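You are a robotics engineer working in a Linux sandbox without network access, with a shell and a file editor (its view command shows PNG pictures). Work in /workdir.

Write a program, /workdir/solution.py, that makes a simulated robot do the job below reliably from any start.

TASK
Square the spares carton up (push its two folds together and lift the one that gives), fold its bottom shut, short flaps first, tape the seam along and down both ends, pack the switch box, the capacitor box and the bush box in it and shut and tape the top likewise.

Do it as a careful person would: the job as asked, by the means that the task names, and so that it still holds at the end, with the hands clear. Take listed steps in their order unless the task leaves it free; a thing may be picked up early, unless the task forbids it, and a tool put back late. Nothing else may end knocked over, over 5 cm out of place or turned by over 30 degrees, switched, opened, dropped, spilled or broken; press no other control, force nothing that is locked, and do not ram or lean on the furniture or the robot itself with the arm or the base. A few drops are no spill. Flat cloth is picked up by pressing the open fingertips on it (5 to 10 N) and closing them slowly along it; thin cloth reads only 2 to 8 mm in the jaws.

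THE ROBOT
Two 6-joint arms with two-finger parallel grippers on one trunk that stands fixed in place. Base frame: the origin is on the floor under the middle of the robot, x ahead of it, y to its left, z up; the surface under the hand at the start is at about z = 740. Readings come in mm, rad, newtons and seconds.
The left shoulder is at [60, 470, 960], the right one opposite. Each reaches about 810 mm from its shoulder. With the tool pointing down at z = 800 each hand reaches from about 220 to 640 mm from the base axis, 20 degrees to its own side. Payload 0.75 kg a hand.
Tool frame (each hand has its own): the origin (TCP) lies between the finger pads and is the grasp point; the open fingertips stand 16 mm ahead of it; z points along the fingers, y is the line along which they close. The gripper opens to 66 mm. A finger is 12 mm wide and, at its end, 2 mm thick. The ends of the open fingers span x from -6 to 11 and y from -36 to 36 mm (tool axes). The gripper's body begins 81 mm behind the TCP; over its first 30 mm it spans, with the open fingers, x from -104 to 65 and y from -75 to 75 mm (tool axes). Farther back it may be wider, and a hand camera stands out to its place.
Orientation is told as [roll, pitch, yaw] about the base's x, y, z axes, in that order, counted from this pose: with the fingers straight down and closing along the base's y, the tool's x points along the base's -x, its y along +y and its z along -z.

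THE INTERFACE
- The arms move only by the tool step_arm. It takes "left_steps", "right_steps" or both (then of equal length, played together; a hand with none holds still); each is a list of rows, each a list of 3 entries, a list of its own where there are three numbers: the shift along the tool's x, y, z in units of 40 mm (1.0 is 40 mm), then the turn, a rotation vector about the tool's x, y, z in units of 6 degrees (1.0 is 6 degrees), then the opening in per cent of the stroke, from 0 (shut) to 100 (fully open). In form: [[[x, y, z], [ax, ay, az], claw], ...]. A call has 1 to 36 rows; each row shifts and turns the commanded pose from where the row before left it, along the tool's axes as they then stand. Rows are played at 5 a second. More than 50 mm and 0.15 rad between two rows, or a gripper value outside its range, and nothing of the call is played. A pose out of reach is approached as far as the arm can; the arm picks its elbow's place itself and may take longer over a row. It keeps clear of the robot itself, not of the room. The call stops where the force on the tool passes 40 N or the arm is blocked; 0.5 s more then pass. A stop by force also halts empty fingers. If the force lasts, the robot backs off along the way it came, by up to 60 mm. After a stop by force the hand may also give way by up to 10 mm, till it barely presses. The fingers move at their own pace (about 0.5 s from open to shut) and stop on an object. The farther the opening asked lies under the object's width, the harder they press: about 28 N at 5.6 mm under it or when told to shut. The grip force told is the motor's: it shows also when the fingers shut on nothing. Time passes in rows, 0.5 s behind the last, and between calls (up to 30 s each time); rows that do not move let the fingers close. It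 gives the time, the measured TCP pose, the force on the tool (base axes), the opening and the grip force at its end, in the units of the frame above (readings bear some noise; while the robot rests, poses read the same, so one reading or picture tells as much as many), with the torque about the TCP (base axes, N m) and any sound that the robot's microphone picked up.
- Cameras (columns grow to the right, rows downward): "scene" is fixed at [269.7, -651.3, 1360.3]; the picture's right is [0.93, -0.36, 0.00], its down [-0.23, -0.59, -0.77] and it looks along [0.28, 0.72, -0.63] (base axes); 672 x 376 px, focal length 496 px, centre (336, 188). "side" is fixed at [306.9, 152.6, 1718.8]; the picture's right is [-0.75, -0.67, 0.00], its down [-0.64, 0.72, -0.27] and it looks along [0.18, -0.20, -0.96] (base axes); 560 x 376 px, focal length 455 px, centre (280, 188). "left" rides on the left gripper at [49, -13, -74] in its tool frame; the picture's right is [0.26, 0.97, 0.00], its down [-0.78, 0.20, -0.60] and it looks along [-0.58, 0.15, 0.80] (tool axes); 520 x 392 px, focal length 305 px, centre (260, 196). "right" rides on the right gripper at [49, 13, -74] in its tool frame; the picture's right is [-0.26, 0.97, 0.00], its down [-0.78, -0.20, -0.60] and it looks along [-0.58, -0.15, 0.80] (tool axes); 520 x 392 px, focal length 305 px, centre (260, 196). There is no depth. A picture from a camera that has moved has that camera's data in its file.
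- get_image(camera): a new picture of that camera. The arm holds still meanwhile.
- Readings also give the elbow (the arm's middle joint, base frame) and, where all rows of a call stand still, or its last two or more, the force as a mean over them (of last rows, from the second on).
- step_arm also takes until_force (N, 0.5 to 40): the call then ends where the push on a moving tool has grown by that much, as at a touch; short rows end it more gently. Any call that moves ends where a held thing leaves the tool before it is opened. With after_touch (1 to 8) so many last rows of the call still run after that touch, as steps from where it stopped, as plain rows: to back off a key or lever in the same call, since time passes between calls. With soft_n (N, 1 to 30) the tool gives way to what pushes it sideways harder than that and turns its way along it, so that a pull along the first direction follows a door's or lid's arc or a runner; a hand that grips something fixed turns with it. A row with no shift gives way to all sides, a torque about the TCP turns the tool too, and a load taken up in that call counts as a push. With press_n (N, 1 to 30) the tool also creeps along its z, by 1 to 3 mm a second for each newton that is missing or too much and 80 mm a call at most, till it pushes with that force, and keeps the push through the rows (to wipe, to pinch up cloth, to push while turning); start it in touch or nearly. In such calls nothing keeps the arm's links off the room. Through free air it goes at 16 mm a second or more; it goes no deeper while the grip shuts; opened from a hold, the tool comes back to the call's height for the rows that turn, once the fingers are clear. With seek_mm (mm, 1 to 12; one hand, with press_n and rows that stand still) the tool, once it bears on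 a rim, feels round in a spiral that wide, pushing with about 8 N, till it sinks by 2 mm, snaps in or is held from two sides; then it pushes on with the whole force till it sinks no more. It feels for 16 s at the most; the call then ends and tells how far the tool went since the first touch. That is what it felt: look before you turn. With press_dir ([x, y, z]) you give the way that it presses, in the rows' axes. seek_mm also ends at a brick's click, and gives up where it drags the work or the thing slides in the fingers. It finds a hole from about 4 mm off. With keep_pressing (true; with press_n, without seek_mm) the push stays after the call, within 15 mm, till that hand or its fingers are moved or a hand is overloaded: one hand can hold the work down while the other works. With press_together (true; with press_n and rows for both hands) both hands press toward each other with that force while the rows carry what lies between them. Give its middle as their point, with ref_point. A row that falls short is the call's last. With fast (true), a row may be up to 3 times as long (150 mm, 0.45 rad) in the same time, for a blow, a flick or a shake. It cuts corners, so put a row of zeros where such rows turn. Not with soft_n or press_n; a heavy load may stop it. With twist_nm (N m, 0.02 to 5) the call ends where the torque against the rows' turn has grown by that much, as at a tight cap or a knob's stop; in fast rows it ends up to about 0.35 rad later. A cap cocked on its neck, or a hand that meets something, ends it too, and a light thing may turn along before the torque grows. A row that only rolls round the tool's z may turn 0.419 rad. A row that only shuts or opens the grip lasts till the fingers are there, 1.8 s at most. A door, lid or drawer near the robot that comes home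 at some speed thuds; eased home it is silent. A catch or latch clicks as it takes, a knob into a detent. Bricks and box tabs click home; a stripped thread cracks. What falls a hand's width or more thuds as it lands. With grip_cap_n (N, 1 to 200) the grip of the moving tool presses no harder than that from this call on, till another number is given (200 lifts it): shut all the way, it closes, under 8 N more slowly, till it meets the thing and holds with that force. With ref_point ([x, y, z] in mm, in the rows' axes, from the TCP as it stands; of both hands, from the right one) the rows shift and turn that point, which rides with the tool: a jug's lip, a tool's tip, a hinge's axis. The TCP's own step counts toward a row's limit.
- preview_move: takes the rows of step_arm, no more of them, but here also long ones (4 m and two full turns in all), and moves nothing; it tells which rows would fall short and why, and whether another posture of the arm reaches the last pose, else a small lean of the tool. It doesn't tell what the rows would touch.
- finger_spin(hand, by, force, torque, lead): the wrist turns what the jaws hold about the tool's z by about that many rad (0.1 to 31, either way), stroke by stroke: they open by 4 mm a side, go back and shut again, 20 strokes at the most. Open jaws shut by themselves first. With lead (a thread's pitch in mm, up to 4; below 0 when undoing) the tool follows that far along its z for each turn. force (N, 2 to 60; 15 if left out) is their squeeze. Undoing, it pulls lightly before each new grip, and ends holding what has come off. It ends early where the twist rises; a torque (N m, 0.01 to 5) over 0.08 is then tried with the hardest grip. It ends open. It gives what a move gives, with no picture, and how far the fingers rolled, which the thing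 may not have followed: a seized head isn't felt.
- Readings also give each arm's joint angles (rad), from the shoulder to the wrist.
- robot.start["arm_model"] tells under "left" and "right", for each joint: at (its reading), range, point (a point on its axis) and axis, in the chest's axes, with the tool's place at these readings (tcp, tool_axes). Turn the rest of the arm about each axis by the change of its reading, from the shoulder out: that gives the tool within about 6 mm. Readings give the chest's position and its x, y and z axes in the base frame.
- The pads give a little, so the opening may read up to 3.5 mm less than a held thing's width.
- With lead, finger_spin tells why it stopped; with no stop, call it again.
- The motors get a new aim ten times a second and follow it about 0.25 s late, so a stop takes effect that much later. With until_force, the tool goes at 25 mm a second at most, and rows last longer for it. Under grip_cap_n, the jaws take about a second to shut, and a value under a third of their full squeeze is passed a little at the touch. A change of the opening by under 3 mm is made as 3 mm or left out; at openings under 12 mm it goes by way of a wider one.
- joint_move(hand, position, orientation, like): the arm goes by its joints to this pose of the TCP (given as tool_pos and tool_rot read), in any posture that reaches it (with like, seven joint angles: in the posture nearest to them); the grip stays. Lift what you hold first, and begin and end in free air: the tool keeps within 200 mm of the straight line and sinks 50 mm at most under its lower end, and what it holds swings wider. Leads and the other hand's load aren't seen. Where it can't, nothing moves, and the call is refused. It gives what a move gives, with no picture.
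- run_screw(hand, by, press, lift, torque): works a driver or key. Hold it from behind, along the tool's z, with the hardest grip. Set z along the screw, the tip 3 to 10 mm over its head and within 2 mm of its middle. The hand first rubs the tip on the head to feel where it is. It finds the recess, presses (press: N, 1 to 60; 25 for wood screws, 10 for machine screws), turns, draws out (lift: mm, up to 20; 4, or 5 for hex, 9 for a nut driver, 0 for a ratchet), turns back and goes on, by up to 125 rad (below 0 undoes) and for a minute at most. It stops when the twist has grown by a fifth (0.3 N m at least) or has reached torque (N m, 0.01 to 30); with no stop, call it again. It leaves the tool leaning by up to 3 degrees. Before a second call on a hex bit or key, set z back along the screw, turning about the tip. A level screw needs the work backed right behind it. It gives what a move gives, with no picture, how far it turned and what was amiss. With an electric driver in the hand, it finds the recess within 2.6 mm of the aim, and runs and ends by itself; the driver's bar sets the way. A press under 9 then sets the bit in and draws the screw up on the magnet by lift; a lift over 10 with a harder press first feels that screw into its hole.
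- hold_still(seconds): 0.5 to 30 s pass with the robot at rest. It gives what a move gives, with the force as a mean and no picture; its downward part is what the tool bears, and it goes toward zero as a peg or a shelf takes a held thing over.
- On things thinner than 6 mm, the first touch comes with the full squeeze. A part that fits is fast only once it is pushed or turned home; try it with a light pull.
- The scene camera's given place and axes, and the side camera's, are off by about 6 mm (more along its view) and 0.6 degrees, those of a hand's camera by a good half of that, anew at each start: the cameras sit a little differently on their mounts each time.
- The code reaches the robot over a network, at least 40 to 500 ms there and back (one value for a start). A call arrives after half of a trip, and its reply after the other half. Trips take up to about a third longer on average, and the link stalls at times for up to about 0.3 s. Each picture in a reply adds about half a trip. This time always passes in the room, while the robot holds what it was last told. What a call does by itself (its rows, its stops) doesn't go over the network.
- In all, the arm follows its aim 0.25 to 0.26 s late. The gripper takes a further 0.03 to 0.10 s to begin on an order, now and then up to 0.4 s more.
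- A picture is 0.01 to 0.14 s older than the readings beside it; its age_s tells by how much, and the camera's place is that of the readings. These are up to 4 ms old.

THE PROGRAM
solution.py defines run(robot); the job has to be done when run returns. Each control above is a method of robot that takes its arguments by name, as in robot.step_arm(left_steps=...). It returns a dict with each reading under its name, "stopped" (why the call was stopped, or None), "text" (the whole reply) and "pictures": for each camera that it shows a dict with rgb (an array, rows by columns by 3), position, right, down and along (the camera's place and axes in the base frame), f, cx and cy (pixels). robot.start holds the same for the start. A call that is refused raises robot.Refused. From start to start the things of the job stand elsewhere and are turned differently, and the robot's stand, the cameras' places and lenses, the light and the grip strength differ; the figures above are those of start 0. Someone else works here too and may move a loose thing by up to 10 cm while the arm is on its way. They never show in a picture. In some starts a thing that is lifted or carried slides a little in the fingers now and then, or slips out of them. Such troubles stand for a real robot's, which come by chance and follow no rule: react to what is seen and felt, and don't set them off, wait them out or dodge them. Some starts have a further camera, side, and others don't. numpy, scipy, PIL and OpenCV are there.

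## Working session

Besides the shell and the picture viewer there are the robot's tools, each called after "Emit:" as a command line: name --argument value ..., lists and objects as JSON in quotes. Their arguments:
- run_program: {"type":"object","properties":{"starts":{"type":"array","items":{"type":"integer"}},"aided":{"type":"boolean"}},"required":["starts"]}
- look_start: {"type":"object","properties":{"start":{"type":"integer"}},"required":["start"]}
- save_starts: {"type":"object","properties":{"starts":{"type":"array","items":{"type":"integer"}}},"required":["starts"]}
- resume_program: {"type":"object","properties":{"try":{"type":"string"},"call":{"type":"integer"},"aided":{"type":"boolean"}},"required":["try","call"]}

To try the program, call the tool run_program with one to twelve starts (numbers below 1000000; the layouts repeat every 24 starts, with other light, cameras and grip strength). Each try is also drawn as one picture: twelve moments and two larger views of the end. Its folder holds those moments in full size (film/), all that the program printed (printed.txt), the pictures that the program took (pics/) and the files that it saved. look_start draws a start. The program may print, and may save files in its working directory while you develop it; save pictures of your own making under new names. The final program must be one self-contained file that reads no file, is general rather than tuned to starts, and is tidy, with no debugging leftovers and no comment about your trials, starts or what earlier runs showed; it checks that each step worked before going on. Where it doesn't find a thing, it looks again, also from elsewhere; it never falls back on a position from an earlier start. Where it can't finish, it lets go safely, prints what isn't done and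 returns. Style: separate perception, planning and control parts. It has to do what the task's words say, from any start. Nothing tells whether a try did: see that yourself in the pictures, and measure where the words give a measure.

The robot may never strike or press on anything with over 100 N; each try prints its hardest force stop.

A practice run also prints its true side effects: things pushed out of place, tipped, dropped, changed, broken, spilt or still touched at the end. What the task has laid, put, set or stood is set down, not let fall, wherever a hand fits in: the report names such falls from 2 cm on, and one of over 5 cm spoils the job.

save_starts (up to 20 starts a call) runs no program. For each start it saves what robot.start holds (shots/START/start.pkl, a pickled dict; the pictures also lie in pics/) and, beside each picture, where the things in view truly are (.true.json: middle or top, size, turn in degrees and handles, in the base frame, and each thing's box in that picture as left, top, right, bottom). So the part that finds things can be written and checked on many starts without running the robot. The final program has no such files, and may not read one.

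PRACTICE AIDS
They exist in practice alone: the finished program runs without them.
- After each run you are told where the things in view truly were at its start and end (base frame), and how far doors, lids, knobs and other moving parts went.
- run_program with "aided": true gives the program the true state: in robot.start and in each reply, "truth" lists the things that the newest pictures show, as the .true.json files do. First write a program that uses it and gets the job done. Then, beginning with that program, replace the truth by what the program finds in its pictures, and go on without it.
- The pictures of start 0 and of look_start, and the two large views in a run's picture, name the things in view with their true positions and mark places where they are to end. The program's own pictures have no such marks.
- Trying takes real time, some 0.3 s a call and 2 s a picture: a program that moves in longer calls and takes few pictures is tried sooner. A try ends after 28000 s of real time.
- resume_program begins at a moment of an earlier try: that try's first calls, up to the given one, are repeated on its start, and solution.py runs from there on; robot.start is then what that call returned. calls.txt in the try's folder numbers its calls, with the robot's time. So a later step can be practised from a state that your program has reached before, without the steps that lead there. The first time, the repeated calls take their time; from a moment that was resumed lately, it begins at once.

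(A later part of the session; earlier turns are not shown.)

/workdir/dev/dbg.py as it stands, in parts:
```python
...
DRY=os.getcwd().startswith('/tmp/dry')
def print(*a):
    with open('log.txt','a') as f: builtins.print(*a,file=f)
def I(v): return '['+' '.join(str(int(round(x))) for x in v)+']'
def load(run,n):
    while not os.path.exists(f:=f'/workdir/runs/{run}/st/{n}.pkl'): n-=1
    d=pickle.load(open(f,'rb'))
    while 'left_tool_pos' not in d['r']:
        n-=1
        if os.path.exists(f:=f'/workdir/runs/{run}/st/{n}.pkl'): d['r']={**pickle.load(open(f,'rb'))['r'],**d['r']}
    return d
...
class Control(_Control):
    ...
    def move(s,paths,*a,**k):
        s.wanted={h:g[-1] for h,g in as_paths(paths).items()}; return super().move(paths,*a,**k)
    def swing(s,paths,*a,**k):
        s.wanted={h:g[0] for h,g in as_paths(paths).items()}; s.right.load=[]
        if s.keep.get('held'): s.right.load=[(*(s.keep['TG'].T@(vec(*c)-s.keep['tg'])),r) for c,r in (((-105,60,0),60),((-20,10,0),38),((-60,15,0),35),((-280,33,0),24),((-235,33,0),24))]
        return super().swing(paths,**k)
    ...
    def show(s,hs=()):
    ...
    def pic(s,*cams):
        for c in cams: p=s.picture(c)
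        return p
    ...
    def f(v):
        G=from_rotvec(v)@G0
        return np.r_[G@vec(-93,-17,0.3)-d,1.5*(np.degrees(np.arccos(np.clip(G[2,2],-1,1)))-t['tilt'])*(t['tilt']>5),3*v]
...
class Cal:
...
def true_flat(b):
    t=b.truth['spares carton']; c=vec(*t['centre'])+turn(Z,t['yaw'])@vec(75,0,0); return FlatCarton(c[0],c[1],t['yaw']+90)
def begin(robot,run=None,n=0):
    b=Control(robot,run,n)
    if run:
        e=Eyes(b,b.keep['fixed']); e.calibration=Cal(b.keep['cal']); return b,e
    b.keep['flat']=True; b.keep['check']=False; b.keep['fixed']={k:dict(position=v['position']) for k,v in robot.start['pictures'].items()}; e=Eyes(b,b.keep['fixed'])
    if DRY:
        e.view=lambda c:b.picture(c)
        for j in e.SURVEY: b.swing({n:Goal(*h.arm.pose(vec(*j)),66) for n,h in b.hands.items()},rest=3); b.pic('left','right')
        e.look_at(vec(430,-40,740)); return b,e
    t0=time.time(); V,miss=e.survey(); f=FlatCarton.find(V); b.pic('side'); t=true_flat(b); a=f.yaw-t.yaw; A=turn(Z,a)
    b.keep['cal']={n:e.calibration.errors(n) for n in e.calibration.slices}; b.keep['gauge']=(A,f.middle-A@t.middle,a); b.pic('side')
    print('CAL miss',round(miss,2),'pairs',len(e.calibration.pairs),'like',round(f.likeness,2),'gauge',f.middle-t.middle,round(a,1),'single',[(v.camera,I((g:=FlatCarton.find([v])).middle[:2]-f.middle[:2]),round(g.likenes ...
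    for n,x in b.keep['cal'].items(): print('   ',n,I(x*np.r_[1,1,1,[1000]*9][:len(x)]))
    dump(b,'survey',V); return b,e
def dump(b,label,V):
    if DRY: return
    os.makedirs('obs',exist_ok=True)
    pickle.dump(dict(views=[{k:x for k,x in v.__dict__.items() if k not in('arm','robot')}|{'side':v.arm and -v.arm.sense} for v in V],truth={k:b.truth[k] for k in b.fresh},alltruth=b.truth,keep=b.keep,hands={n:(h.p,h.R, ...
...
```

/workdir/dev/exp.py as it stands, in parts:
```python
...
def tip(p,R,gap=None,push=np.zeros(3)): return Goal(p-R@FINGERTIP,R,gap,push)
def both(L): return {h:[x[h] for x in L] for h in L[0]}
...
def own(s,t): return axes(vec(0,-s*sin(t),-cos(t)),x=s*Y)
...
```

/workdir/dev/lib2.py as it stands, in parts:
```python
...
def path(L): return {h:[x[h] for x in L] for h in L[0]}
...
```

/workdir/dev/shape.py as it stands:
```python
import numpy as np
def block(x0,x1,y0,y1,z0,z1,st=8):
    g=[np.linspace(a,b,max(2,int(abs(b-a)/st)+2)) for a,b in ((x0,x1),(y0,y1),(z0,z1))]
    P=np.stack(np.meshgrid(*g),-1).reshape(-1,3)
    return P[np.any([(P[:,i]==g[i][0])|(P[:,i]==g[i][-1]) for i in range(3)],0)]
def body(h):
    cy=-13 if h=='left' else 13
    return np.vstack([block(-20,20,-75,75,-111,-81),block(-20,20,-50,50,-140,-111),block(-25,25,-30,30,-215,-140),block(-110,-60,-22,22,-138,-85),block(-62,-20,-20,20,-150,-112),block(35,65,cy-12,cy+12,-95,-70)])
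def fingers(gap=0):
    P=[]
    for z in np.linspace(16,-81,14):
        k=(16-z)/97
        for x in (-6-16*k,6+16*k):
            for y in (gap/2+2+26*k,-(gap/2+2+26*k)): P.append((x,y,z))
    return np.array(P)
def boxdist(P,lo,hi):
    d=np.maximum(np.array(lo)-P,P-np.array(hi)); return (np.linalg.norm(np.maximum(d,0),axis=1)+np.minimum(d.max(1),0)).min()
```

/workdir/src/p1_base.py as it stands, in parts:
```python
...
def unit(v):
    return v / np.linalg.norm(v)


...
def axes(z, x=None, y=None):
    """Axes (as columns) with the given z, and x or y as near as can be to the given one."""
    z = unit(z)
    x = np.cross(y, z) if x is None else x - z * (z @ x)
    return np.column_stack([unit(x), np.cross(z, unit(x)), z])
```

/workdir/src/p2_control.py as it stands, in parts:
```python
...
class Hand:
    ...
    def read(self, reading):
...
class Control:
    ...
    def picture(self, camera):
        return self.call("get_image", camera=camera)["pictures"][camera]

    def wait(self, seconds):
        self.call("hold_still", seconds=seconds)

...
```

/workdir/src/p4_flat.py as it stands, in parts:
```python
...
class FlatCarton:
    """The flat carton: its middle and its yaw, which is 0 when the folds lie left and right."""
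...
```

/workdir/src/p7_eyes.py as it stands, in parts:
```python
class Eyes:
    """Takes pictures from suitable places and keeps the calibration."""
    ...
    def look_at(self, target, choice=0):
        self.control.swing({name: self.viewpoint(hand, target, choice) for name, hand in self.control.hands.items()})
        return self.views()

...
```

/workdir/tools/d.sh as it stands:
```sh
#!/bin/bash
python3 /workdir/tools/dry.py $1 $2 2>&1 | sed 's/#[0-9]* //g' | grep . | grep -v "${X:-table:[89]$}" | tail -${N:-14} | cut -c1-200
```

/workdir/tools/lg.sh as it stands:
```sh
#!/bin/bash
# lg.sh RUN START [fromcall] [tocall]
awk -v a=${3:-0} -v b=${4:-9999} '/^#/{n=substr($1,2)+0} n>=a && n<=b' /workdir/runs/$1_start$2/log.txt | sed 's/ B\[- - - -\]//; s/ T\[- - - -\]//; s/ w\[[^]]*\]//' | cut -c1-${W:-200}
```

View /workdir/view/a.png

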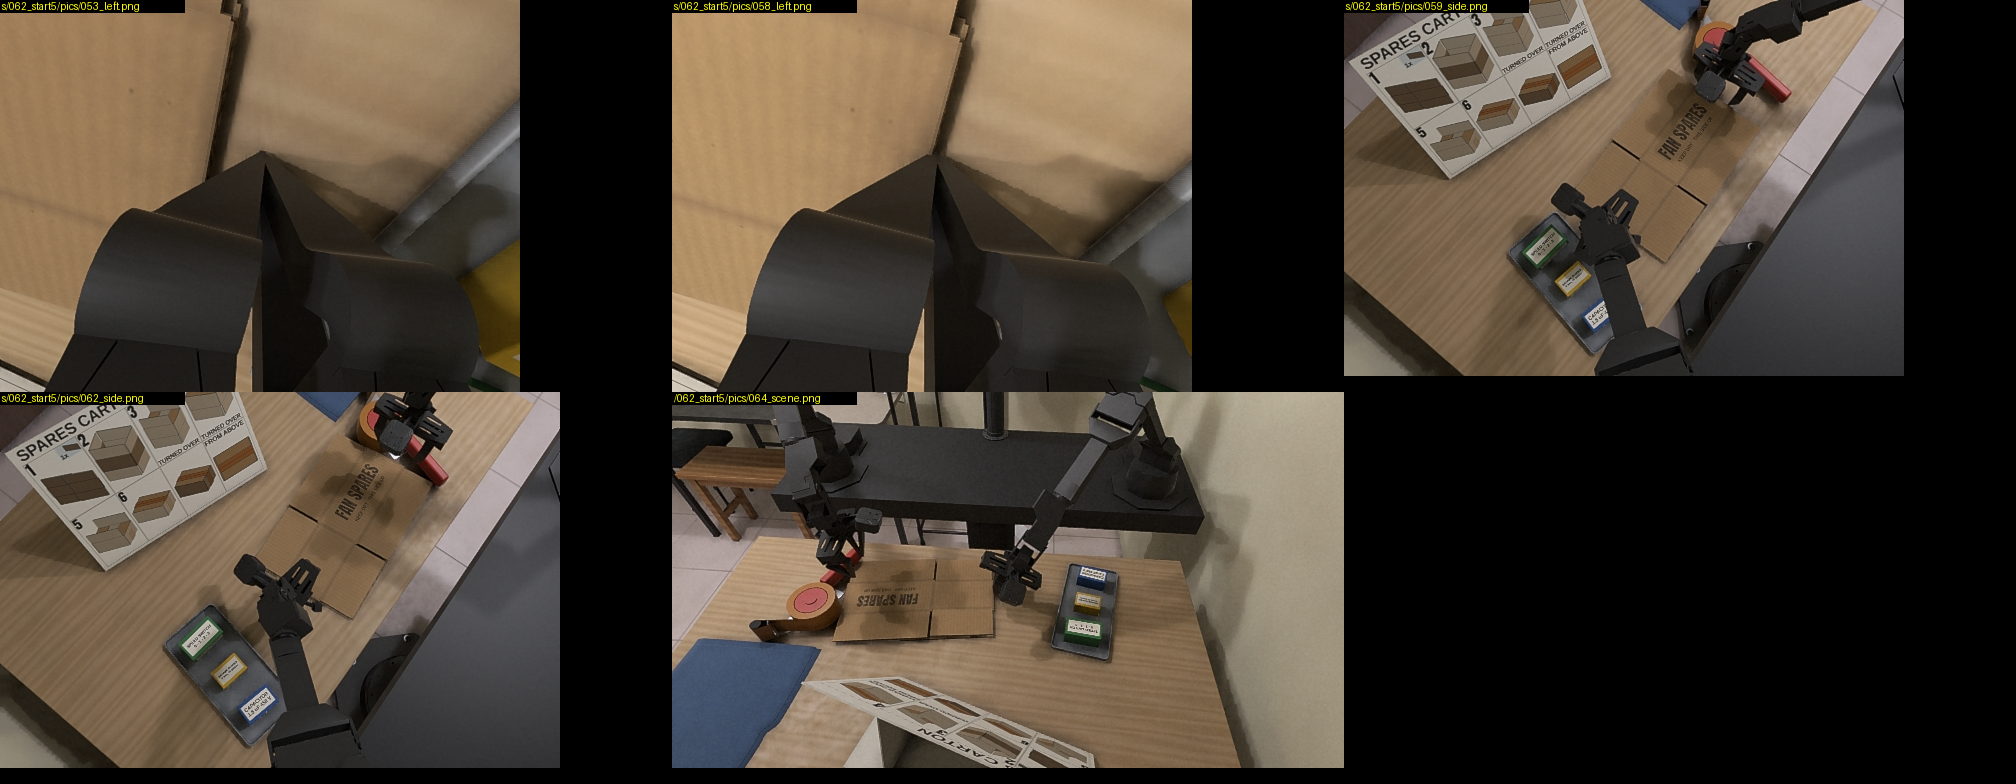

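View /workdir/runs/062_start5/film.png

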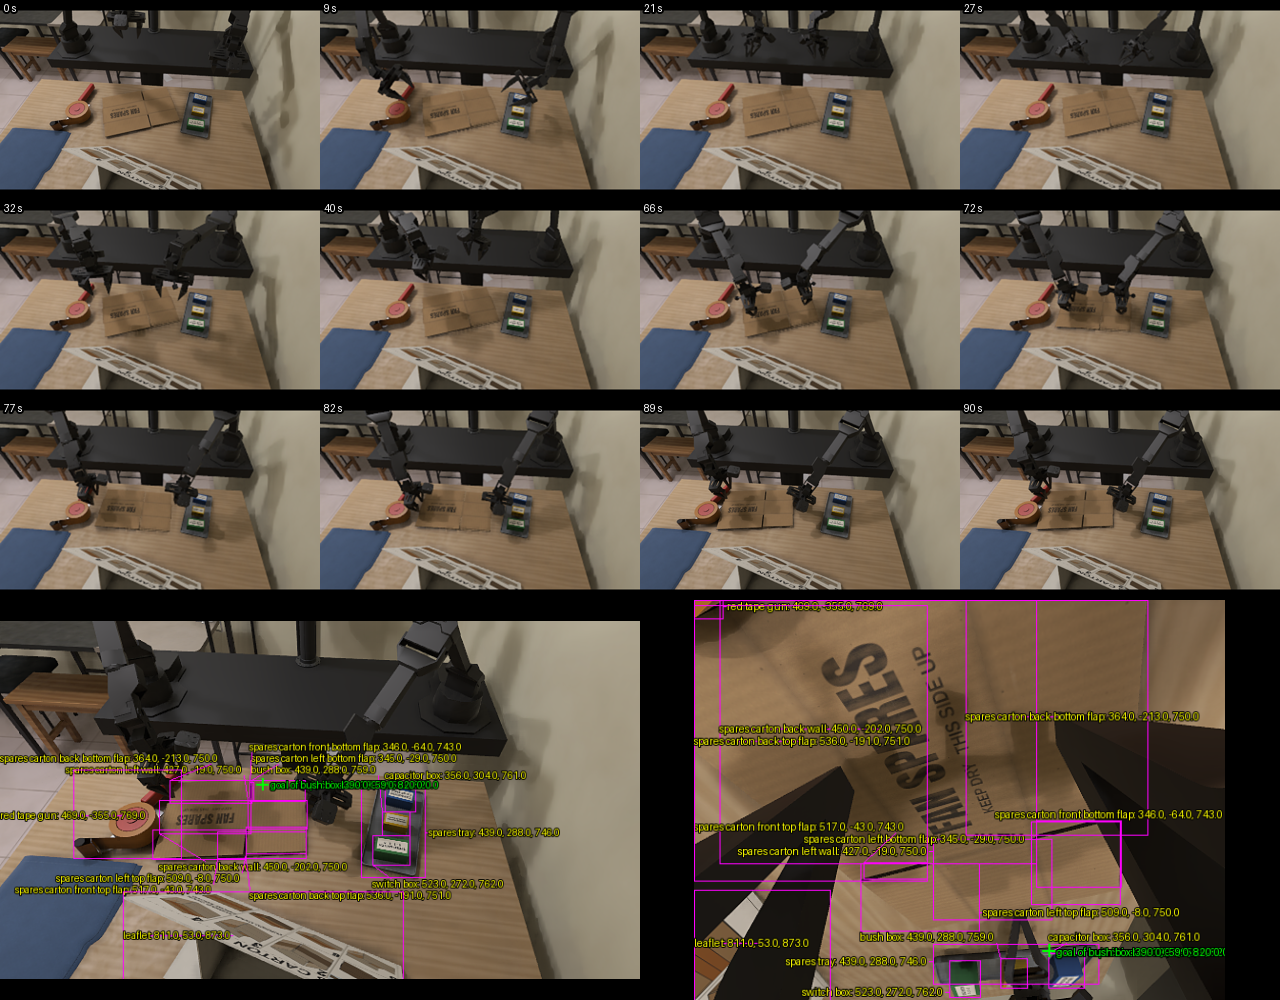

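```bash
cd /workdir
python3 - <<'E'
import re
s=open('dev/dbg.py').read()
s=s.replace("e=Eyes(b,b.keep['fixed']); e.calibration=Cal(b.keep['cal']); return b,e","e=Eyes(b,b.keep['fixed']); e.calibration=Cal(b.keep['cal'])\n        if DRY: e.view=lambda c:b.picture(c)\n        return b,e")
open('dev/dbg.py','w').write(s)
E
cat > solution.py <<'E'
import sys; sys.path.insert(0,'/workdir/dev')
from exp import *
def blade(s,t): return axes(vec(0,-s*sin(t),-cos(t)),x=-X)
def run(robot):
    b,e=begin(robot,'061_start5',38)
    def state():
        b.pic('side'); T=b.truth; zb=T['back wall']['centre'][2]; print('    C z',round(749+(zb-750)*358/251),'tip',I(b.right.tip),'dist',round(np.linalg.norm(b.left.tip-b.right.tip)),'back' if 'back wall' in b.fresh else 'STALE')
    first=True
    for rb,tr in ((0,10),(0,16),(0,22),(0,28),(1,8),(1,16),(1,24),(1,32)):
        b.pic('side'); f=FlatCarton(430,-30,0) if DRY else true_flat(b); x,y=f.middle[:2]; print('TRIAL',rb,tr,f.middle,f.yaw)
        if abs(y+30)>25 or abs(f.yaw)>8: break
        dl,dr=5,2 if rb else 5
        def two(yl,pr,F,zl=741,down=3):
            pl=vec(x,yl,zl); pr=vec(x,*pr); u=unit(pl-pr)*F
            return dict(left=tip(pl,own(1,20),66,-u*(1,1,0)-down*Z),right=tip(pr,blade(-1,tr) if rb else own(-1,tr),0 if rb else 66,u))
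        if first or (rb,tr)==(1,8): b.swing(two(y+202,(y-202,800),0,800,0))
        first=False
        b.move(two(y+200,(y-200,743),0),10)
        b.move(two(y+183+dl,(y-183-dr,743),2),4); b.move(two(y+185+dl,(y-185-dr,743),9),4,rest=2); state()
        b.move(two(y+185+dl,(y-183-dr,768),9),5,rest=2); state()
        b.move(two(y+185+dl,(y-178-dr,800),9),5,rest=2); state()
        b.move(two(y+185+dl,(y-190-dr,800),0),5); b.move(two(y+200,(y-205,790),0,760,0),10)
E
tools/d.sh 061_start5 38
```

```text
Q 41 l.finger|tray:2
Q 52 l.finger|tray:2
Q 63 l.finger|tray:2
Q 74 l.finger|tray:2
Q 86 l.finger|tray:2
Q 97 l.finger|tray:2
Q 108 l.finger|tray:2
Q 119 l.finger|tray:2
took 114
```

Emit:
resume_program --try "061_start5" --call 38 --aided true

```text
start 5: the program ran to its end; ended at 190 s after 90 calls; force stops 0; side effects: none; picture: runs/063_start5/film.png
truly, at the start (base frame, mm): spares carton middle [414.0, 57.0, 742.0], turned -71.0 degrees; switch box middle [523.0, 272.0, 762.0], turned -97.0 degrees; spares carton inside top [374.0, 43.0, 818.0], turned -71.0 degrees; capacitor box middle [356.0, 304.0, 761.0], turned -104.0 degrees; bush box middle [439.0, 288.0, 759.0], turned -101.0 degrees; spares tray middle [439.0, 288.0, 746.0], turned -101.0 degrees; spares carton back bottom flap middle [382.0, -113.0, 751.0], turned to 0.0 degrees (shut 90.0, open 0.0); spares carton front bottom flap middle [333.0, 28.0, 742.0], turned to 0.0 degrees (shut 90.0, open 0.0); spares carton left bottom flap middle [325.0, 63.0, 748.0], turned to 0.0 degrees (shut 90.0, open 0.0); spares carton left top flap middle [480.0, 117.0, 748.0], turned to 0.0 degrees (shut 90.0, open 0.0); spares carton left wall middle [403.0, 90.0, 748.0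], turned to 2.0 degrees (shut 90.0, open 0.0); spares carton back wall middle [464.0, -85.0, 751.0], turned to 178.0 degrees (shut 90.0, open 0.0); spares carton front top flap middle [496.0, 85.0, 742.0], turned to 0.0 degrees (shut 90.0, open 0.0); spares carton back top flap middle [545.0, -56.0, 751.0], turned to 0.0 degrees (shut 90.0, open 0.0); red tape gun middle [462.0, -311.0, 769.0], turned -11.0 degrees
truly, at the end (base frame, mm): spares carton middle [418.0, 26.0, 742.0], turned -91.0 degrees; switch box middle [523.0, 272.0, 762.0], turned -97.0 degrees; spares carton inside top [376.0, 27.0, 818.0], turned -91.0 degrees; capacitor box middle [356.0, 304.0, 761.0], turned -104.0 degrees; bush box middle [439.0, 288.0, 759.0], turned -101.0 degrees; red tape gun middle [462.0, -318.0, 769.0], turned -17.0 degrees; spares carton left wall middle [419.0, 61.0, 748.0], turned to 2.0 degrees (shut 90.0, open 0.0); spares carton right wall middle [415.0, -159.0, 744.0], turned to 2.0 degrees (shut 90.0, open 0.0); spares carton left bottom flap middle [336.0, 62.0, 748.0], turned to 0.3 degrees (shut 90.0, open 0.0); spares carton left top flap middle [501.0, 59.0, 748.0], turned to 0.3 degrees (shut 90.0, open 0.0); spares tray middle [439.0, 288.0, 746.0], turned -101.0 degrees; spares carton back wall middle [416.0, -124.0, 751.0], turned to 178.0 degrees (shut 90.0, open 0.0); spares carton front bottom flap middle [332.0, 27.0, 742.0], turned to 0.1 degrees (shut 90.0, open 0.0); spares carton front top flap middle [505.0, 24.0, 742.0], turned to 0.0 degrees (shut 90.0, open 0.0); spares carton back top flap middle [502.0, -126.0, 751.0], turned to 0.5 degrees (shut 90.0, open 0.0); spares carton back bottom flap middle [329.0, -123.0, 751.0], turned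 to 0.4 degrees (shut 90.0, open 0.0)
truly, parts that move: spares carton back bottom flap turns from 90 (shut) to 0 (open) degrees: 0 at the start, 0 to 0.6 on the way, 0.4 at the end; spares carton front bottom flap turns from 90 (shut) to 0 (open) degrees: 0 at the start, 0 to 0.2 on the way, 0.1 at the end; spares carton left bottom flap turns from 90 (shut) to 0 (open) degrees: 0 at the start, 0 to 0.3 on the way, 0.3 at the end; spares carton left top flap turns from 90 (shut) to 0 (open) degrees: 0 at the start, 0 to 0.3 on the way, 0.3 at the end; spares carton left wall turns from 90 (shut) to 0 (open) degrees: 2 at the start, 2 to 2 on the way, 2 at the end; spares carton back wall turns from 90 (shut) to 0 (open) degrees: 178 at the start, 178 to 178 on the way, 178 at the end; spares carton front top flap turns from 90 (shut) to 0 (open) degrees: 0 at the start, 0 to 0.1 on the way, 0 at the end; spares carton back top flap turns from 90 (shut) to 0 (open) degrees: 0 at the start, 0 to 0.6 on the way, 0.5 at the end
```

```bash
cd /workdir; grep -v '^#' runs/063_start5/log.txt; tools/lg.sh 063 5 40 52
```

```text
TRIAL 0 10 [434.6 -30.9 740. ] 0.5
    C z 750 tip [437 -215 742] dist 374 back
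    C z 770 tip [433 -214 764] dist 374 back
    C z 802 tip [433 -210 797] dist 373 back
TRIAL 0 16 [431.6 -32.  740. ] 0.5
    C z 750 tip [434 -216 742] dist 373 back
    C z 772 tip [431 -215 766] dist 374 back
    C z 802 tip [432 -211 797] dist 373 back
TRIAL 0 22 [430.6 -31.  740. ] 0.5
    C z 750 tip [435 -214 744] dist 373 back
    C z 772 tip [432 -213 766] dist 373 back
    C z 803 tip [431 -210 797] dist 373 back
TRIAL 0 28 [428.6 -31.  740. ] 0.5
    C z 750 tip [435 -215 746] dist 373 back
    C z 750 tip [425 -199 770] dist 344 back
    C z 750 tip [422 -196 799] dist 344 back
TRIAL 1 8 [422. -46. 740.] 1.5
    C z 750 tip [423 -230 743] dist 373 back
    C z 773 tip [421 -229 765] dist 373 back
    C z 805 tip [422 -225 796] dist 372 back
TRIAL 1 16 [419.7 -45.1 740. ] 0.5
    C z 750 tip [422 -226 743] dist 371 back
    C z 773 tip [419 -226 766] dist 371 back
    C z 805 tip [419 -223 796] dist 372 back
TRIAL 1 24 [417.7 -47.1 740. ] 0.5
    C z 750 tip [420 -229 742] dist 371 back
    C z 775 tip [420 -229 765] dist 372 back
    C z 806 tip [421 -225 799] dist 371 back
TRIAL 1 32 [415.4 -49.1 740. ] -0.5
    C z 750 tip [420 -233 743] dist 372 back
    C z 773 tip [418 -232 766] dist 371 back
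    C z 802 tip [417 -228 798] dist 371 back
#40 74s |l [435 180 815] e[1 3 0] F[3 -2 -2] |r [437 -235 812] e[3 1 -4] F[3 2 -1] || [435 -16 718] y1 a2 B[0 0 0 -] T[0 0 0 -]
#41 77s |l [434 179 755] e[-1 5 -1] F[-2 3 8] |r [437 -231 760] e[3 3 1] F[0 1 4] || [435 -16 718] y1 a2 B[0 0 0 -] T[0 0 0 -]
#42 78s |l [435 165 755] e[0 2 -1] F[-2 5 5] |r [437 -218 759] e[2 4 0] F[-3 -3 1] || [434 -14 718] y1 a2 B[0 0 0 -] T[0 0 0 -]
#43 80s |l [436 164 755] e[1 0 -1] F[2 7 3] |r [437 -218 758] e[2 6 -1] F[0 -7 0] || [435 -13 719] y1 a2 B[0 0 0 -] T[0 0 0 -]
    C z 750 tip [437 -215 742] dist 374 back
#45 82s |l [435 165 755] e[1 0 -1] F[2 8 3] |r [433 -217 780] e[-2 5 -4] F[0 -6 -3] || [435 -14 728] y1 a2 B[0 0 0 -] T[0 0 0 -]
    C z 770 tip [433 -214 764] dist 374 back
#47 85s |l [435 165 755] e[1 0 -1] F[2 6 2] |r [433 -213 812] e[-1 4 -3] F[0 -6 -2] || [435 -15 742] y1 a2 B[0 0 0 -] T[0 0 0 -]
    C z 802 tip [433 -210 797] dist 373 back
#49 87s |l [433 162 755] e[-2 -3 -1] F[0 -1 1] |r [437 -227 813] e[2 1 -2] F[2 2 -2] || [431 -17 718] y1 a2 B[0 0 0 -] T[0 0 0 -]
#50 88s |l [434 175 774] e[0 0 -1] F[3 -1 -3] |r [437 -235 806] e[2 3 0] F[1 1 1] || [431 -17 718] y1 a2 B[0 0 0 -] T[0 0 0 -]
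TRIAL 0 16 [431.6 -32.  740. ] 0.5
#52 90s |l [431 176 755] e[0 3 -1] F[1 2 6] |r [434 -230 761] e[3 7 3] F[0 2 5] || [431 -17 718] y1 a2 B[0 0 0 -] T[0 0 0 -]
```

```bash
cd /workdir
cat >> dev/exp.py <<'E'
def blade(s,t): return axes(vec(0,-s*sin(t),-cos(t)),x=-X)
def theta(b,fake=55):
    if DRY: return fake
    b.pic('side'); return [180-b.truth[k]['now'] if k=='back wall' else b.truth[k]['now'] for k in ('left wall','right wall','back wall') if k in b.fresh][0]
def buckle(b,x,y):
    def two(yl,pr,F,tl,tr,zl=741,down=3):
        pl=vec(x,yl,zl); pr=vec(x,*pr); u=unit(pl-pr)*F
        return dict(left=tip(pl,own(1,tl),66,-u*(1,1,0)-down*Z),right=tip(pr,own(-1,tr),66,u))
    b.swing(both([two(y+202,(y-202,800),0,18,14,800,0),two(y+130,(y-240,820),0,42,-10)]))
    b.move(two(y+200,(y-200,742),0,18,14),10)
    b.move(two(y+186,(y-186,742),2,18,14),4); b.move(two(y+187,(y-187,742),9,18,14),4,rest=2)
    b.move(two(y+187,(y-178,815),10,22,6),5,rest=1); yl=y+130
    def P(F,tl,tr): return two(yl,(yl-364,825),F,tl,tr)
    b.move(P(11,35,0),8,3)
    for F,tl,tr in [(15,35,0),(19,35,0),(22,35,0),(22,35,-10),(22,42,-10),(22,42,5),(22,30,5),(22,28,-12)]:
        b.move(P(F,tl,tr),6,3,rest=3); d=np.linalg.norm(b.left.tip-b.right.tip); print('TRY',F,tl,tr,round(d))
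        if d<360: break
    if theta(b)<10: return False
    def arc(a,F=3):
        l=np.interp(a,(30,85),(yl,25)); return two(l,(l-230-144*cos(a),731+144*sin(a)),F,36,np.interp(a,(30,90),(0,-12)))
    for A in ((45,60),(75,),(85,)): b.move(both([arc(a) for a in A]),12,4)
    b.wait(2); b.pic('scene')
    b.move({'right':[tip(vec(x,25-230-144*cos(a),731+144*sin(a)),own(-1,0)) for a in (70,50,35)]+[tip(vec(x,25-365,830),own(-1,0)),tip(vec(x,25-345,910),own(-1,0))],'left':[tip(vec(x,25,741),own(1,36))]*3+[tip(vec(x,50,760),own(1,36)),tip(vec(x,60,830),own(1,30))]},15)
    return True
def overfold(b,x,yA,a0):
    def top(a,Fh,Fv,up=0,out=0):
        t=np.interp(a,(60,100,120),(20,9,0)); inner=vec(x,yA-214-144*cos(a)+67-out,746+144*sin(a)+up+3)
        return tip(inner-34*vec(0,cos(t),sin(t)),blade(-1,t),66,vec(0,Fh,-Fv))
    def anchor(out,up,F=0): return tip(vec(x,yA+5+out,743+up),blade(1,50),0,-F*Z-F*Y)
    b.swing({'right':[top(a0,0,0,55,15),top(136,0,0)],'left':[anchor(35,50),anchor(0,0)]})
    b.move({'right':top(a0,0,0,2,15),'left':anchor(12,0,1)},10); b.move({'right':top(a0,3,0),'left':anchor(0,0,2)},6); b.pic('scene','right')
    b.move({'right':[top(a0+10,4,1),top(70,5,2),top(85,6,4)]},8); b.move({'right':[top(95,6,8),top(102,4,17)]},8,rest=2); b.pic('scene')
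    if theta(b,100)<90: return False
    b.move({'left':[anchor(35,35),tip(vec(x,yA+125,870),blade(1,35))]})
    b.move({'right':[top(110,3,18),top(120,2,17)]},8); b.move({'right':[top(130,1,16),top(137,1,16)]},8); b.wait(5); b.pic('scene')
    b.move({'right':[top(120,0,4),top(100,0,2),top(90,0,0,0,15),top(90,0,0,60,15)]},10)
    return True
E
cat > solution.py <<'E'
import sys; sys.path.insert(0,'/workdir/dev')
from exp import *
def run(robot):
    b,e=begin(robot,'061_start5',38)
    b.pic('side'); f=FlatCarton(430,-30,0) if DRY else true_flat(b); x,y=f.middle[:2]
    if not buckle(b,x,y): return
    a0=theta(b,42); b.pic('side'); c=vec(430,22-107,740) if DRY else b.truth['spares carton']['centre']; print('front wall',c,b.truth['spares carton']['yaw'],a0)
    if not overfold(b,c[0],c[1]+107,a0): return
    dump(b,'lying',e.look_at(vec(x,-90,815))); b.show()
E
tools/d.sh 061_start5 38
```

```text
Q 45 l.cam|tray:-3
Q 46 l.cam|tray:-3
Q 47 l.cam|tray:0
Q 55 l.rail|table:8 l.rail|tray:9
took 62
```

```bash
cd /workdir; sed -i 's/yl=y+130/yl=y+112/; s/b.move(P(11,35,0),8,3)/b.move(both([P(11,26,2),P(11,35,0)]),8,3)/' dev/exp.py; tools/d.sh 061_start5 38
```

```text
Q 45 l.cam|tray:10
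Q 46 l.cam|tray:9
Q 55 l.rail|table:8 l.rail|tray:9
took 63
```

Emit:
resume_program --try "061_start5" --call 38 --aided true

```text
start 5: the program ran to its end; ended at 143 s after 39 calls; force stops 0; side effects: none; picture: runs/064_start5/film.png
truly, at the start (base frame, mm): spares carton middle [414.0, 57.0, 742.0], turned -71.0 degrees; switch box middle [523.0, 272.0, 762.0], turned -97.0 degrees; spares carton inside top [374.0, 43.0, 818.0], turned -71.0 degrees; capacitor box middle [356.0, 304.0, 761.0], turned -104.0 degrees; bush box middle [439.0, 288.0, 759.0], turned -101.0 degrees; spares tray middle [439.0, 288.0, 746.0], turned -101.0 degrees; spares carton back bottom flap middle [382.0, -113.0, 751.0], turned to 0.0 degrees (shut 90.0, open 0.0); spares carton front bottom flap middle [333.0, 28.0, 742.0], turned to 0.0 degrees (shut 90.0, open 0.0); spares carton left bottom flap middle [325.0, 63.0, 748.0], turned to 0.0 degrees (shut 90.0, open 0.0); spares carton left top flap middle [480.0, 117.0, 748.0], turned to 0.0 degrees (shut 90.0, open 0.0); spares carton left wall middle [403.0, 90.0, 748.0], turned to 2.0 degrees (shut 90.0, open 0.0); spares carton back wall middle [464.0, -85.0, 751.0], turned to 178.0 degrees (shut 90.0, open 0.0); spares carton front top flap middle [496.0, 85.0, 742.0], turned to 0.0 degrees (shut 90.0, open 0.0); spares carton back top flap middle [545.0, -56.0, 751.0], turned to 0.0 degrees (shut 90.0, open 0.0); red tape gun middle [462.0, -311.0, 769.0], turned -11.0 degrees
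truly, at the end (base frame, mm): spares carton middle [432.0, -86.0, 742.0], turned -89.0 degrees; switch box middle [523.0, 272.0, 762.0], turned -97.0 degrees; capacitor box middle [356.0, 304.0, 761.0], turned -104.0 degrees; bush box middle [439.0, 288.0, 759.0], turned -101.0 degrees; spares carton back bottom flap middle [345.0, -82.0, 895.0], turned to -0.0 degrees (shut 90.0, open 0.0); spares carton back wall middle [432.0, -81.0, 895.0], turned to 88.0 degrees (shut 90.0, open 0.0); spares carton back top flap middle [518.0, -80.0, 896.0], turned to -0.4 degrees (shut 90.0, open 0.0); spares carton right bottom flap middle [351.0, -197.0, 819.0], turned to -0.0 degrees (shut 90.0, open 0.0); spares carton right wall middle [433.0, -195.0, 819.0], turned to 92.0 degrees (shut 90.0, open 0.0); spares carton left bottom flap middle [347.0, 27.0, 819.0], turned to -0.2 degrees (shut 90.0, open 0.0); spares carton right top flap middle [516.0, -193.0, 818.0], turned to 1.2 degrees (shut 90.0, open 0.0); spares carton left wall middle [430.0, 28.0, 819.0], turned to 92.0 degrees (shut 90.0, open 0.0); spares carton front bottom flap middle [345.0, -88.0, 743.0], turned to 1.2 degrees (shut 90.0, open 0.0); spares carton left top flap middle [512.0, 30.0, 819.0], turned to 0.0 degrees (shut 90.0, open 0.0); red tape gun middle [461.0, -318.0, 769.0], turned -16.0 degrees; spares carton front top flap middle [518.0, -85.0, 742.0], turned to 0.9 degrees (shut 90.0, open 0.0)
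truly, parts that move: spares carton back bottom flap turns from 90 (shut) to 0 (open) degrees: 0 at the start, 0 to 0 on the way, -0 at the end; spares carton front bottom flap turns from 90 (shut) to 0 (open) degrees: 0 at the start, 0 to 1.4 on the way, 1.2 at the end; spares carton left bottom flap turns from 90 (shut) to 0 (open) degrees: 0 at the start, -0.2 to 0 on the way, -0.2 at the end; spares carton left top flap turns from 90 (shut) to 0 (open) degrees: 0 at the start, 0 to 0 on the way, 0 at the end; spares carton left wall turns from 90 (shut) to 0 (open) degrees: 2 at the start, 2 to 135 on the way, 92 at the end; spares carton back wall turns from 90 (shut) to 0 (open) degrees: 178 at the start, 45 to 178 on the way, 88 at the end; spares carton front top flap turns from 90 (shut) to 0 (open) degrees: 0 at the start, 0 to 1 on the way, 0.9 at the end; spares carton back top flap turns from 90 (shut) to 0 (open) degrees: 0 at the start, -0.5 to 0 on the way, -0.4 at the end
```

```bash
cd /workdir; tools/lg.sh 064 5 40 | sed 's/ B\[.*//'
```

```text
#40 75s |l [435 179 815] e[0 3 0] F[3 -2 -2] |r [437 -235 812] e[3 2 -3] F[3 2 -1] || [435 -16 718] y1 a2
#41 77s |l [433 179 755] e[-2 5 -1] F[-4 4 7] |r [437 -230 760] e[3 5 3] F[-1 1 6] || [435 -16 718] y1 a2
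#42 78s |l [434 164 754] e[0 4 -2] F[-3 6 4] |r [437 -219 756] e[3 2 -1] F[-3 -4 1] || [434 -14 718] y1 a2
#43 80s |l [435 163 755] e[0 2 -1] F[0 10 4] |r [438 -219 756] e[3 3 -1] F[-1 -10 0] || [434 -14 718] y1 a2
#44 84s |l [433 163 755] e[-2 1 -1] F[2 9 5] |r [435 -211 827] e[1 0 -4] F[0 -10 -2] || [432 -18 752] y1 a2
#45 88s |l [434 92 755] e[0 2 1] F[0 11 6] |r [436 -280 840] e[1 2 -1] F[-2 -10 2] || [434 -90 759] y0 a2
#46 89s |l [435 92 755] e[0 1 1] F[0 14 7] |r [436 -280 841] e[2 2 0] F[-2 -14 3] || [434 -90 760] y0 a2
TRY 15 35 0 372
#47 90s |l [435 92 755] e[1 2 1] F[1 19 9] |r [437 -280 841] e[2 3 0] F[-1 -18 3] || [434 -90 760] y1 a2
TRY 19 35 0 372
#48 92s |l [430 85 755] e[-4 -5 1] F[0 15 3] |r [432 -268 842] e[-3 14 1] F[-2 -15 8] || [430 -89 774] y1 a39
TRY 22 35 0 354
#50 94s |l [442 70 755] e[7 10 1] F[-4 12 8] |r [440 -255 871] e[6 -5 -1] F[-2 -6 2] || [441 -93 793] y0 a54
#51 96s |l [448 61 755] e[13 16 1] F[-4 14 10] |r [443 -237 889] e[8 -7 3] F[-1 -7 5] || [444 -91 807] y-1 a67
#52 97s |l [451 53 755] e[16 18 1] F[-4 16 10] |r [444 -221 897] e[9 -6 7] F[-1 -6 8] || [446 -88 814] y-1 a77
#55 105s |r [436 -319 922] e[1 1 -4] F[0 -1 -2] |l [436 71 840] e[1 3 -3] F[0 0 -2] || [440 -140 782] y3 a29
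front wall [439.  -76.9 745. ] -88.5 29.2
#58 109s |l [439 82 803] e[0 0 0] F[0 -1 1] |r [440 -293 875] e[1 2 -2] F[0 0 0] || [440 -140 782] y3 a29
#59 111s |r [442 -293 824] e[3 2 0] F[0 0 2] |l [437 60 752] e[-2 0 -1] F[-2 2 2] || [439 -137 781] y6 a27
#60 113s |r [444 -276 825] e[5 4 3] F[-1 -3 5] |l [442 53 750] e[3 6 -3] F[-4 8 3] || [439 -133 779] y4 a30
#63 118s |r [437 -157 902] e[-2 9 1] F[-2 -4 4] || [433 -71 819] y1 a89
#64 120s |r [441 -124 901] e[2 -1 0] F[-5 -10 19] || [437 -56 820] y1 a103
#67 124s |l [437 166 879] e[-2 2 -4] F[3 -1 -1] || [435 -52 816] y1 a106
#68 126s |r [429 -77 867] e[-10 2 -22] F[-4 -4 1] || [424 -48 797] y2 a134
#69 128s |r [443 -50 865] e[4 -4 2] F[-4 -8 19] || [437 -21 796] y1 a135
#72 139s |r [440 -167 959] e[1 1 -3] F[1 0 -2] || [430 -83 819] y1 a92
#73 142s |l [273 129 1021] e[-1 1 -1] F[3 -3 0] |r [370 -164 1033] e[1 0 -2] F[0 1 -2] || [430 -84 819] y1 a92
#77 142s || [430 -84 819] y1 a92
```

```bash
cd /workdir
for r in 048 052 053 056 057 058 059; do echo "== $r"; sed -n '3,$p' runs/${r}_start22/solution.py | cut -c1-260; done; cat dev/clear.py | cut -c1-250
```

```text
== 048
def run(robot):
    b=Control(robot,'046_start22',192); b.keep['held']=True
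    fr=frame(b); F=6; top,u,v=fr
    def go(*L,step=6,**k):
        b.move({'right':[roller(b,fr,*x) for x in L]},step,**k); b.pic('scene'); gunsee(b,fr)
    def side(a,w,h,F=0,gap=0): return tip(top+a*u+w*v+h*Z,att(u,v,22,45,0),gap,F*(0.25*v-Z))
    b.move({'left':[tip(top-20*u+150*v+50*Z,att(u,v,20,35,0),66),side(10,100,45),side(10,52,20),side(10,52,1,9)]},20)
    go((100,12,18,3,-6),step=8)
    go((120,11,20,3,-5),(136,8,20,2,-3))
    go((136,-6,22,1,-3),(122,-8,24,-6,-3))
    go((122,-14,47,-6,-3))
    go((122,-56,47,-6,-3))
    go((124,-56,32,-5,-1))
    go((150,-50,30,0,0),(160,50,20,0,0),step=15)
    b.pic('side')
== 052
def fake(b,c,yaw,th):
    if DRY: C=turn(Z,yaw)@turn(Y,th); b.keep['fake']=(vec(*c),C@np.column_stack([Y,X,-Z]))
def run(robot):
    b=Control(robot,'049_start22',217)
    slide(b,frame(b),(420,-25),0); fake(b,(420,-25,864),0,0)
    laydown(b,frame(b,(420,-25,0)),(460,-25)); fake(b,(460,-25,815),0,90)
    top,u,v=frame(b,(460,-25,0)); standup(b,top,yawof(u),(370,0),789)
    frame(b)
== 053
def run(robot):
    b=Control(robot,'052_start22',249)
    fr=frame(b); spread(b,fr); fr=frame(b)
    b.move({'right':Goal(vec(330,-260,990),b.right.goal.R)})
    for name,du,roll in (('switch box',56,-10),('capacitor box',0,5),('bush box',-53,14)): pack(b,name,fr,du,roll)
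    frame(b)
== 056
def run(robot):
    b=Control(robot,'054_start22',310)
    longs(b,frame(b),-54); b.keep['flaps']={}
    frame(b)
    if not DRY: print(robot.preview_move(left_steps=[[[0,0,0],[0,0,0],0]]),b.left.aim)
== 057
def fake(b,c,yaw):
    if DRY: C=turn(Z,yaw); b.keep['fake']=(vec(*c),C@np.column_stack([Y,-X,Z]))
def run(robot):
    b=Control(robot,'056_start22',325)
    slide(b,frame(b),(392,-100),55,t0=(40,40),t1=(45,50),h=-25); fake(b,(392,-100,790),55)
    fr=frame(b,(392,-100,55))
    b.swing({'left':hold(fr,70,85)}); take(b); tape(b,fr); putback(b)
    frame(b)
== 058
def run(robot):
    b=Control(robot,'057_start22',335)
    fr=frame(b); take(b); tape(b,fr); putback(b)
    b.swing({'left':Goal(vec(330,250,1000),np.diag([-1.,1,-1]))}); frame(b)
== 059
def run(robot):
    b=Control(robot,'058_start22',355)
    fr=frame(b); tape(b,fr,True); putback(b)
    b.swing({'left':Goal(vec(330,250,1000),np.diag([-1.,1,-1]))}); frame(b)
"""clearance checks for dry runs"""
import numpy as np
from scipy.spatial import cKDTree
from scipy.spatial.transform import Rotation
from shape import block,boxdist
def parts(h,gap):
    cy=-13 if h=='left' else 13; F=[]
    for z in np.linspace(-5,-81,12):
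        k=(16-z)/97
        for x in (-6-16*k,0,6+16*k):
            for y in (gap/2+2+26*k,gap/2,-gap/2,-(gap/2+2+26*k)): F.append((x,y,z))
    return dict(rail=block(-20,20,-75,75,-111,-81),motor=np.vstack([block(-20,20,-50,50,-140,-111),block(-28,28,-30,30,-230,-140)]),
        d405=np.vstack([block(-110,-60,-22,22,-138,-85),block(-62,-20,-20,20,-150,-112)]),cam=block(35,65,cy-12,cy+12,-95,-70),finger=np.array(F),
        tip=np.array([(x,s*(gap/2+1),16) for x in (-6,6) for s in (1,-1)]))
a=np.linspace(0,2*np.pi,40)
GUN=np.vstack([np.c_[-105+54*np.cos(a),60+54*np.sin(a),0*a+z] for z in (-24,0,24)]+[block(-174,-70,0,60,-29,-27),block(-70,-30,0,26,-29,-27),block(-294,-174,22,45,-17,17)])
def panels(c,C,fl):
    """list of (name,origin,axes,lo,hi); C columns: to left wall, to back wall, to top"""
    out=[]
    for w,n,hw,d in (('left',C[:,0],75,108.5),('right',-C[:,0],75,108.5),('back',C[:,1],110,73.5),('front',-C[:,1],110,73.5)):
        t=np.cross(C[:,2],n); out.append((w+' wall',c+d*n,np.column_stack([t,C[:,2],n]),(-hw,-48,-1.5),(hw,48,1.5)))
        for e,s in (('top',1),('bottom',-1)):
            ang=np.radians(fl.get(f'{w} {e} flap',0)); up=s*C[:,2]; y=up*np.cos(ang)-n*np.sin(ang); sh=hw<100
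            out.append((f'{w} {e} flap',c+d*n+up*(44 if sh else 48),np.column_stack([t,y,np.cross(t,y)]),(-hw+4,0,-1.5),(hw-4,71 if sh else 75,1.5)))
    return out
def check(state,world):
    """state: {hand:(p,R,gap,elbow,wrist)}; returns {pair:distance}"""
    S={}; out={}
    for h,(p,R,gap,el,wr) in state.items():
        for k,P in parts(h,gap).items(): S[h[0]+'.'+k]=p+P@R.T
        d=el-wr; n=np.cross(d,[0,0,1.]); n/=np.linalg.norm(n); m=np.cross(n,d/np.linalg.norm(d))
        S[h[0]+'.fore']=np.array([wr+d*k+33*(n*np.cos(x)+m*np.sin(x)) for k in np.linspace(0,1,16) for x in np.linspace(0,6.28,9)])
    if world.get('held') is not None:
        tg,TG=world['held']; p,R=state['right'][:2]; G=R@TG.T; S['r.gun']=p-G@tg+GUN@G.T
    elif world.get('gun') is not None: o,G=world['gun']; S['w.gun']=o+GUN@G.T
    T={k:cKDTree(P) for k,P in S.items()}
    for k in S:
        for j in S:
            if k[0]<j[0] and np.linalg.norm(S[k].mean(0)-S[j].mean(0))<420 and not (j=='w.gun' and k in('r.tip','r.finger')): out[k+'|'+j]=T[k].query(S[j],distance_upper_bound=40)[0].min()
        if k[0]=='w' or k.endswith('tip'): continue
        P=S[k]; out[k+'|table']=boxdist(P,(245,-900,700),(1000,900,740)); out[k+'|platform']=boxdist(P,(-400,-900,700),(160,900,835))
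        out[k+'|leaflet']=boxdist(P,(615,-250,700),(900,160,800)); out[k+'|tray']=boxdist(P,(330,200,700),(600,370,780))
        for name,o,A,lo,hi in world.get('carton',[]):
            if np.linalg.norm(P.mean(0)-o)<330: out[k+'|'+name]=boxdist((P-o)@A,lo,hi)
    return out
```

```bash
cd /workdir; sed 's/ w\[[^]]*\]//; s/ B\[[^]]*\]//' runs/059_start22/log.txt | cut -c1-170 | head -70
```

```text
#357 854s || [374 -125 790] y55 a90 T[87 90 90 90]
   SOUND heard: rip
#358 858s |r [506 -208 978] e[-1 1 -1] F[8 -1 -4] o22 || [374 -125 790] y55 a90 T[87 90 90 90]
     gun [476 -198 791] dG [-1 0 1] tcp in gun [-185 37 -8] eff [-186 34 -7] roller uvh [-125 -1 -47]
   SOUND heard: rip, rip
#360 860s |r [500 -199 1036] e[-7 10 5] F[3 -2 -6] o22 || [374 -125 790] y55 a90 T[87 90 90 90]
     gun [471 -191 848] dG [-3 0 2] tcp in gun [-186 36 -8] eff [-187 30 -11] roller uvh [-117 1 10]
#362 863s |r [486 -194 1043] e[-4 4 2] F[5 2 -2] o22 || [374 -125 790] y55 a90 T[87 90 90 90]
     gun [455 -183 855] dG [-1 0 1] tcp in gun [-187 35 -8] eff [-188 31 -9] roller uvh [-99 -1 17]
#364 864s |r [485 -194 1038] e[-3 2 2] F[3 0 4] o22 || [374 -125 790] y55 a90 T[90 90 90 90]
     gun [453 -181 851] dG [0 0 1] tcp in gun [-186 36 -8] eff [-187 33 -8] roller uvh [-97 -1 13]
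   SOUND heard: rip
#366 867s |r [460 -175 1038] e[-4 4 2] F[4 1 4] o22 || [374 -125 790] y55 a90 T[90 90 90 90]
     gun [428 -163 851] dG [0 0 1] tcp in gun [-186 35 -9] eff [-187 32 -9] roller uvh [-66 -1 13]
   SOUND heard: rip, rip
#368 870s |r [389 -126 1040] e[-5 3 1] F[2 2 4] o22 || [374 -125 790] y55 a90 T[90 90 90 90]
     gun [373 -126 852] dG [1 0 1] tcp in gun [-187 33 -8] eff [-187 29 -8] roller uvh [1 -2 14]
#370 874s |l [231 -21 929] e[3 0 -2] F[2 -6 -1] || [374 -125 790] y55 a90 T[90 90 90 90]
#371 877s |l [448 21 903] e[2 1 -1] F[-4 3 0] || [374 -125 790] y55 a90 T[90 90 90 90]
   SOUND heard: rip, rip
#372 880s |r [303 -67 1039] e[-6 4 0] F[-1 -2 3] o22 || [374 -125 790] y55 a90 T[90 90 90 90]
     gun [314 -83 852] dG [0 0 2] tcp in gun [-186 29 -8] eff [-187 22 -6] roller uvh [74 -1 14]
#374 883s |l [402 -65 854] e[3 0 5] F[-3 4 15] || [374 -125 790] y55 a90 T[90 90 90 90]
   SOUND heard: rip, rip
#375 888s |r [240 -24 1009] e[-4 0 -5] F[-4 3 -2] o23 || [375 -125 790] y55 a90 T[90 90 90 90]
     gun [273 -51 827] dG [-1 2 -1] tcp in gun [-184 27 -7] eff [-184 30 -1] roller uvh [126 2 -11]
   SOUND heard: rip, rip, snap, rip
#377 893s |r [190 12 930] e[3 -4 -4] F[-2 3 -2] o23 || [375 -125 790] y55 a90 T[90 90 90 90]
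     gun [274 -47 777] dG [1 2 -3] tcp in gun [-183 27 -5] eff [-181 38 3] roller uvh [126 6 -61]
   SOUND heard: snap
#379 896s |r [218 -6 959] e[-3 2 1] F[-4 6 -3] o23 || [375 -125 790] y55 a90 T[90 90 90 90]
     gun [268 -45 785] dG [1 0 -3] tcp in gun [-183 27 -5] eff [-181 36 -4] roller uvh [133 4 -53]
#381 899s |r [221 -9 1071] e[-2 0 -3] F[0 0 -6] o23 || [375 -125 790] y55 a90 T[90 90 90 90]
     gun [244 -30 886] dG [0 2 -2] tcp in gun [-185 28 -7] eff [-184 34 -2] roller uvh [161 2 48]
#383 902s |l [441 28 915] e[3 2 -4] F[5 -4 -1] || [375 -125 790] y55 a90 T[90 90 90 90]
#384 905s |r [405 -138 1131] e[-2 1 -2] F[-4 -3 -6] o22 || [375 -125 790] y55 a90 T[90 90 90 90]
#385 913s |r [428 -398 853] e[-4 0 -4] F[1 1 -2] o22 || [375 -125 790] y55 a90 T[90 90 90 90]
#386 914s |r [429 -398 796] e[-4 0 -1] F[-3 -1 -2] o22 || [375 -125 790] y55 a90 T[90 90 90 90]
#387 917s |r [431 -398 762] e[-1 1 1] F[-2 0 2] o22 || [375 -125 790] y55 a90 T[90 90 90 90]
#388 918s |r [431 -399 762] e[-2 -1 0] F[-2 0 0] || [375 -125 790] y55 a90 T[90 90 90 90]
#389 920s |r [431 -399 808] e[-2 0 1] F[2 1 -2] || [375 -125 790] y55 a90 T[90 90 90 90]
#390 922s |l [332 250 999] e[2 0 -1] F[3 -2 0] || [375 -125 790] y55 a90 T[90 90 90 90]
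#392 922s || [375 -125 790] y55 a90 T[90 90 90 90]
```

```bash
cd /workdir; python3 - <<'E'
import sys; sys.path.insert(0,'dev')
import os; os.chdir('/tmp')
from dbg import *
import builtins
for run,n in (('064_start5',77),('052_start22',249),('056_start22',325)):
    d=load(run,n); builtins.print(run)
    for k,t in d['truth'].items():
        if any(w in k for w in('flap','wall','spares carton','inside')): builtins.print(' ',k,{a:(np.round(np.array(v,float),1).tolist() if a in('centre','pivot','size','axis','top') else v) for a,v in t.items() if a in('centre','pivot','size','now','yaw','top')})
E
```

```text
Traceback (most recent call last):
  File "<stdin>", line 3, in <module>
ModuleNotFoundError: No module named 'dbg'
```

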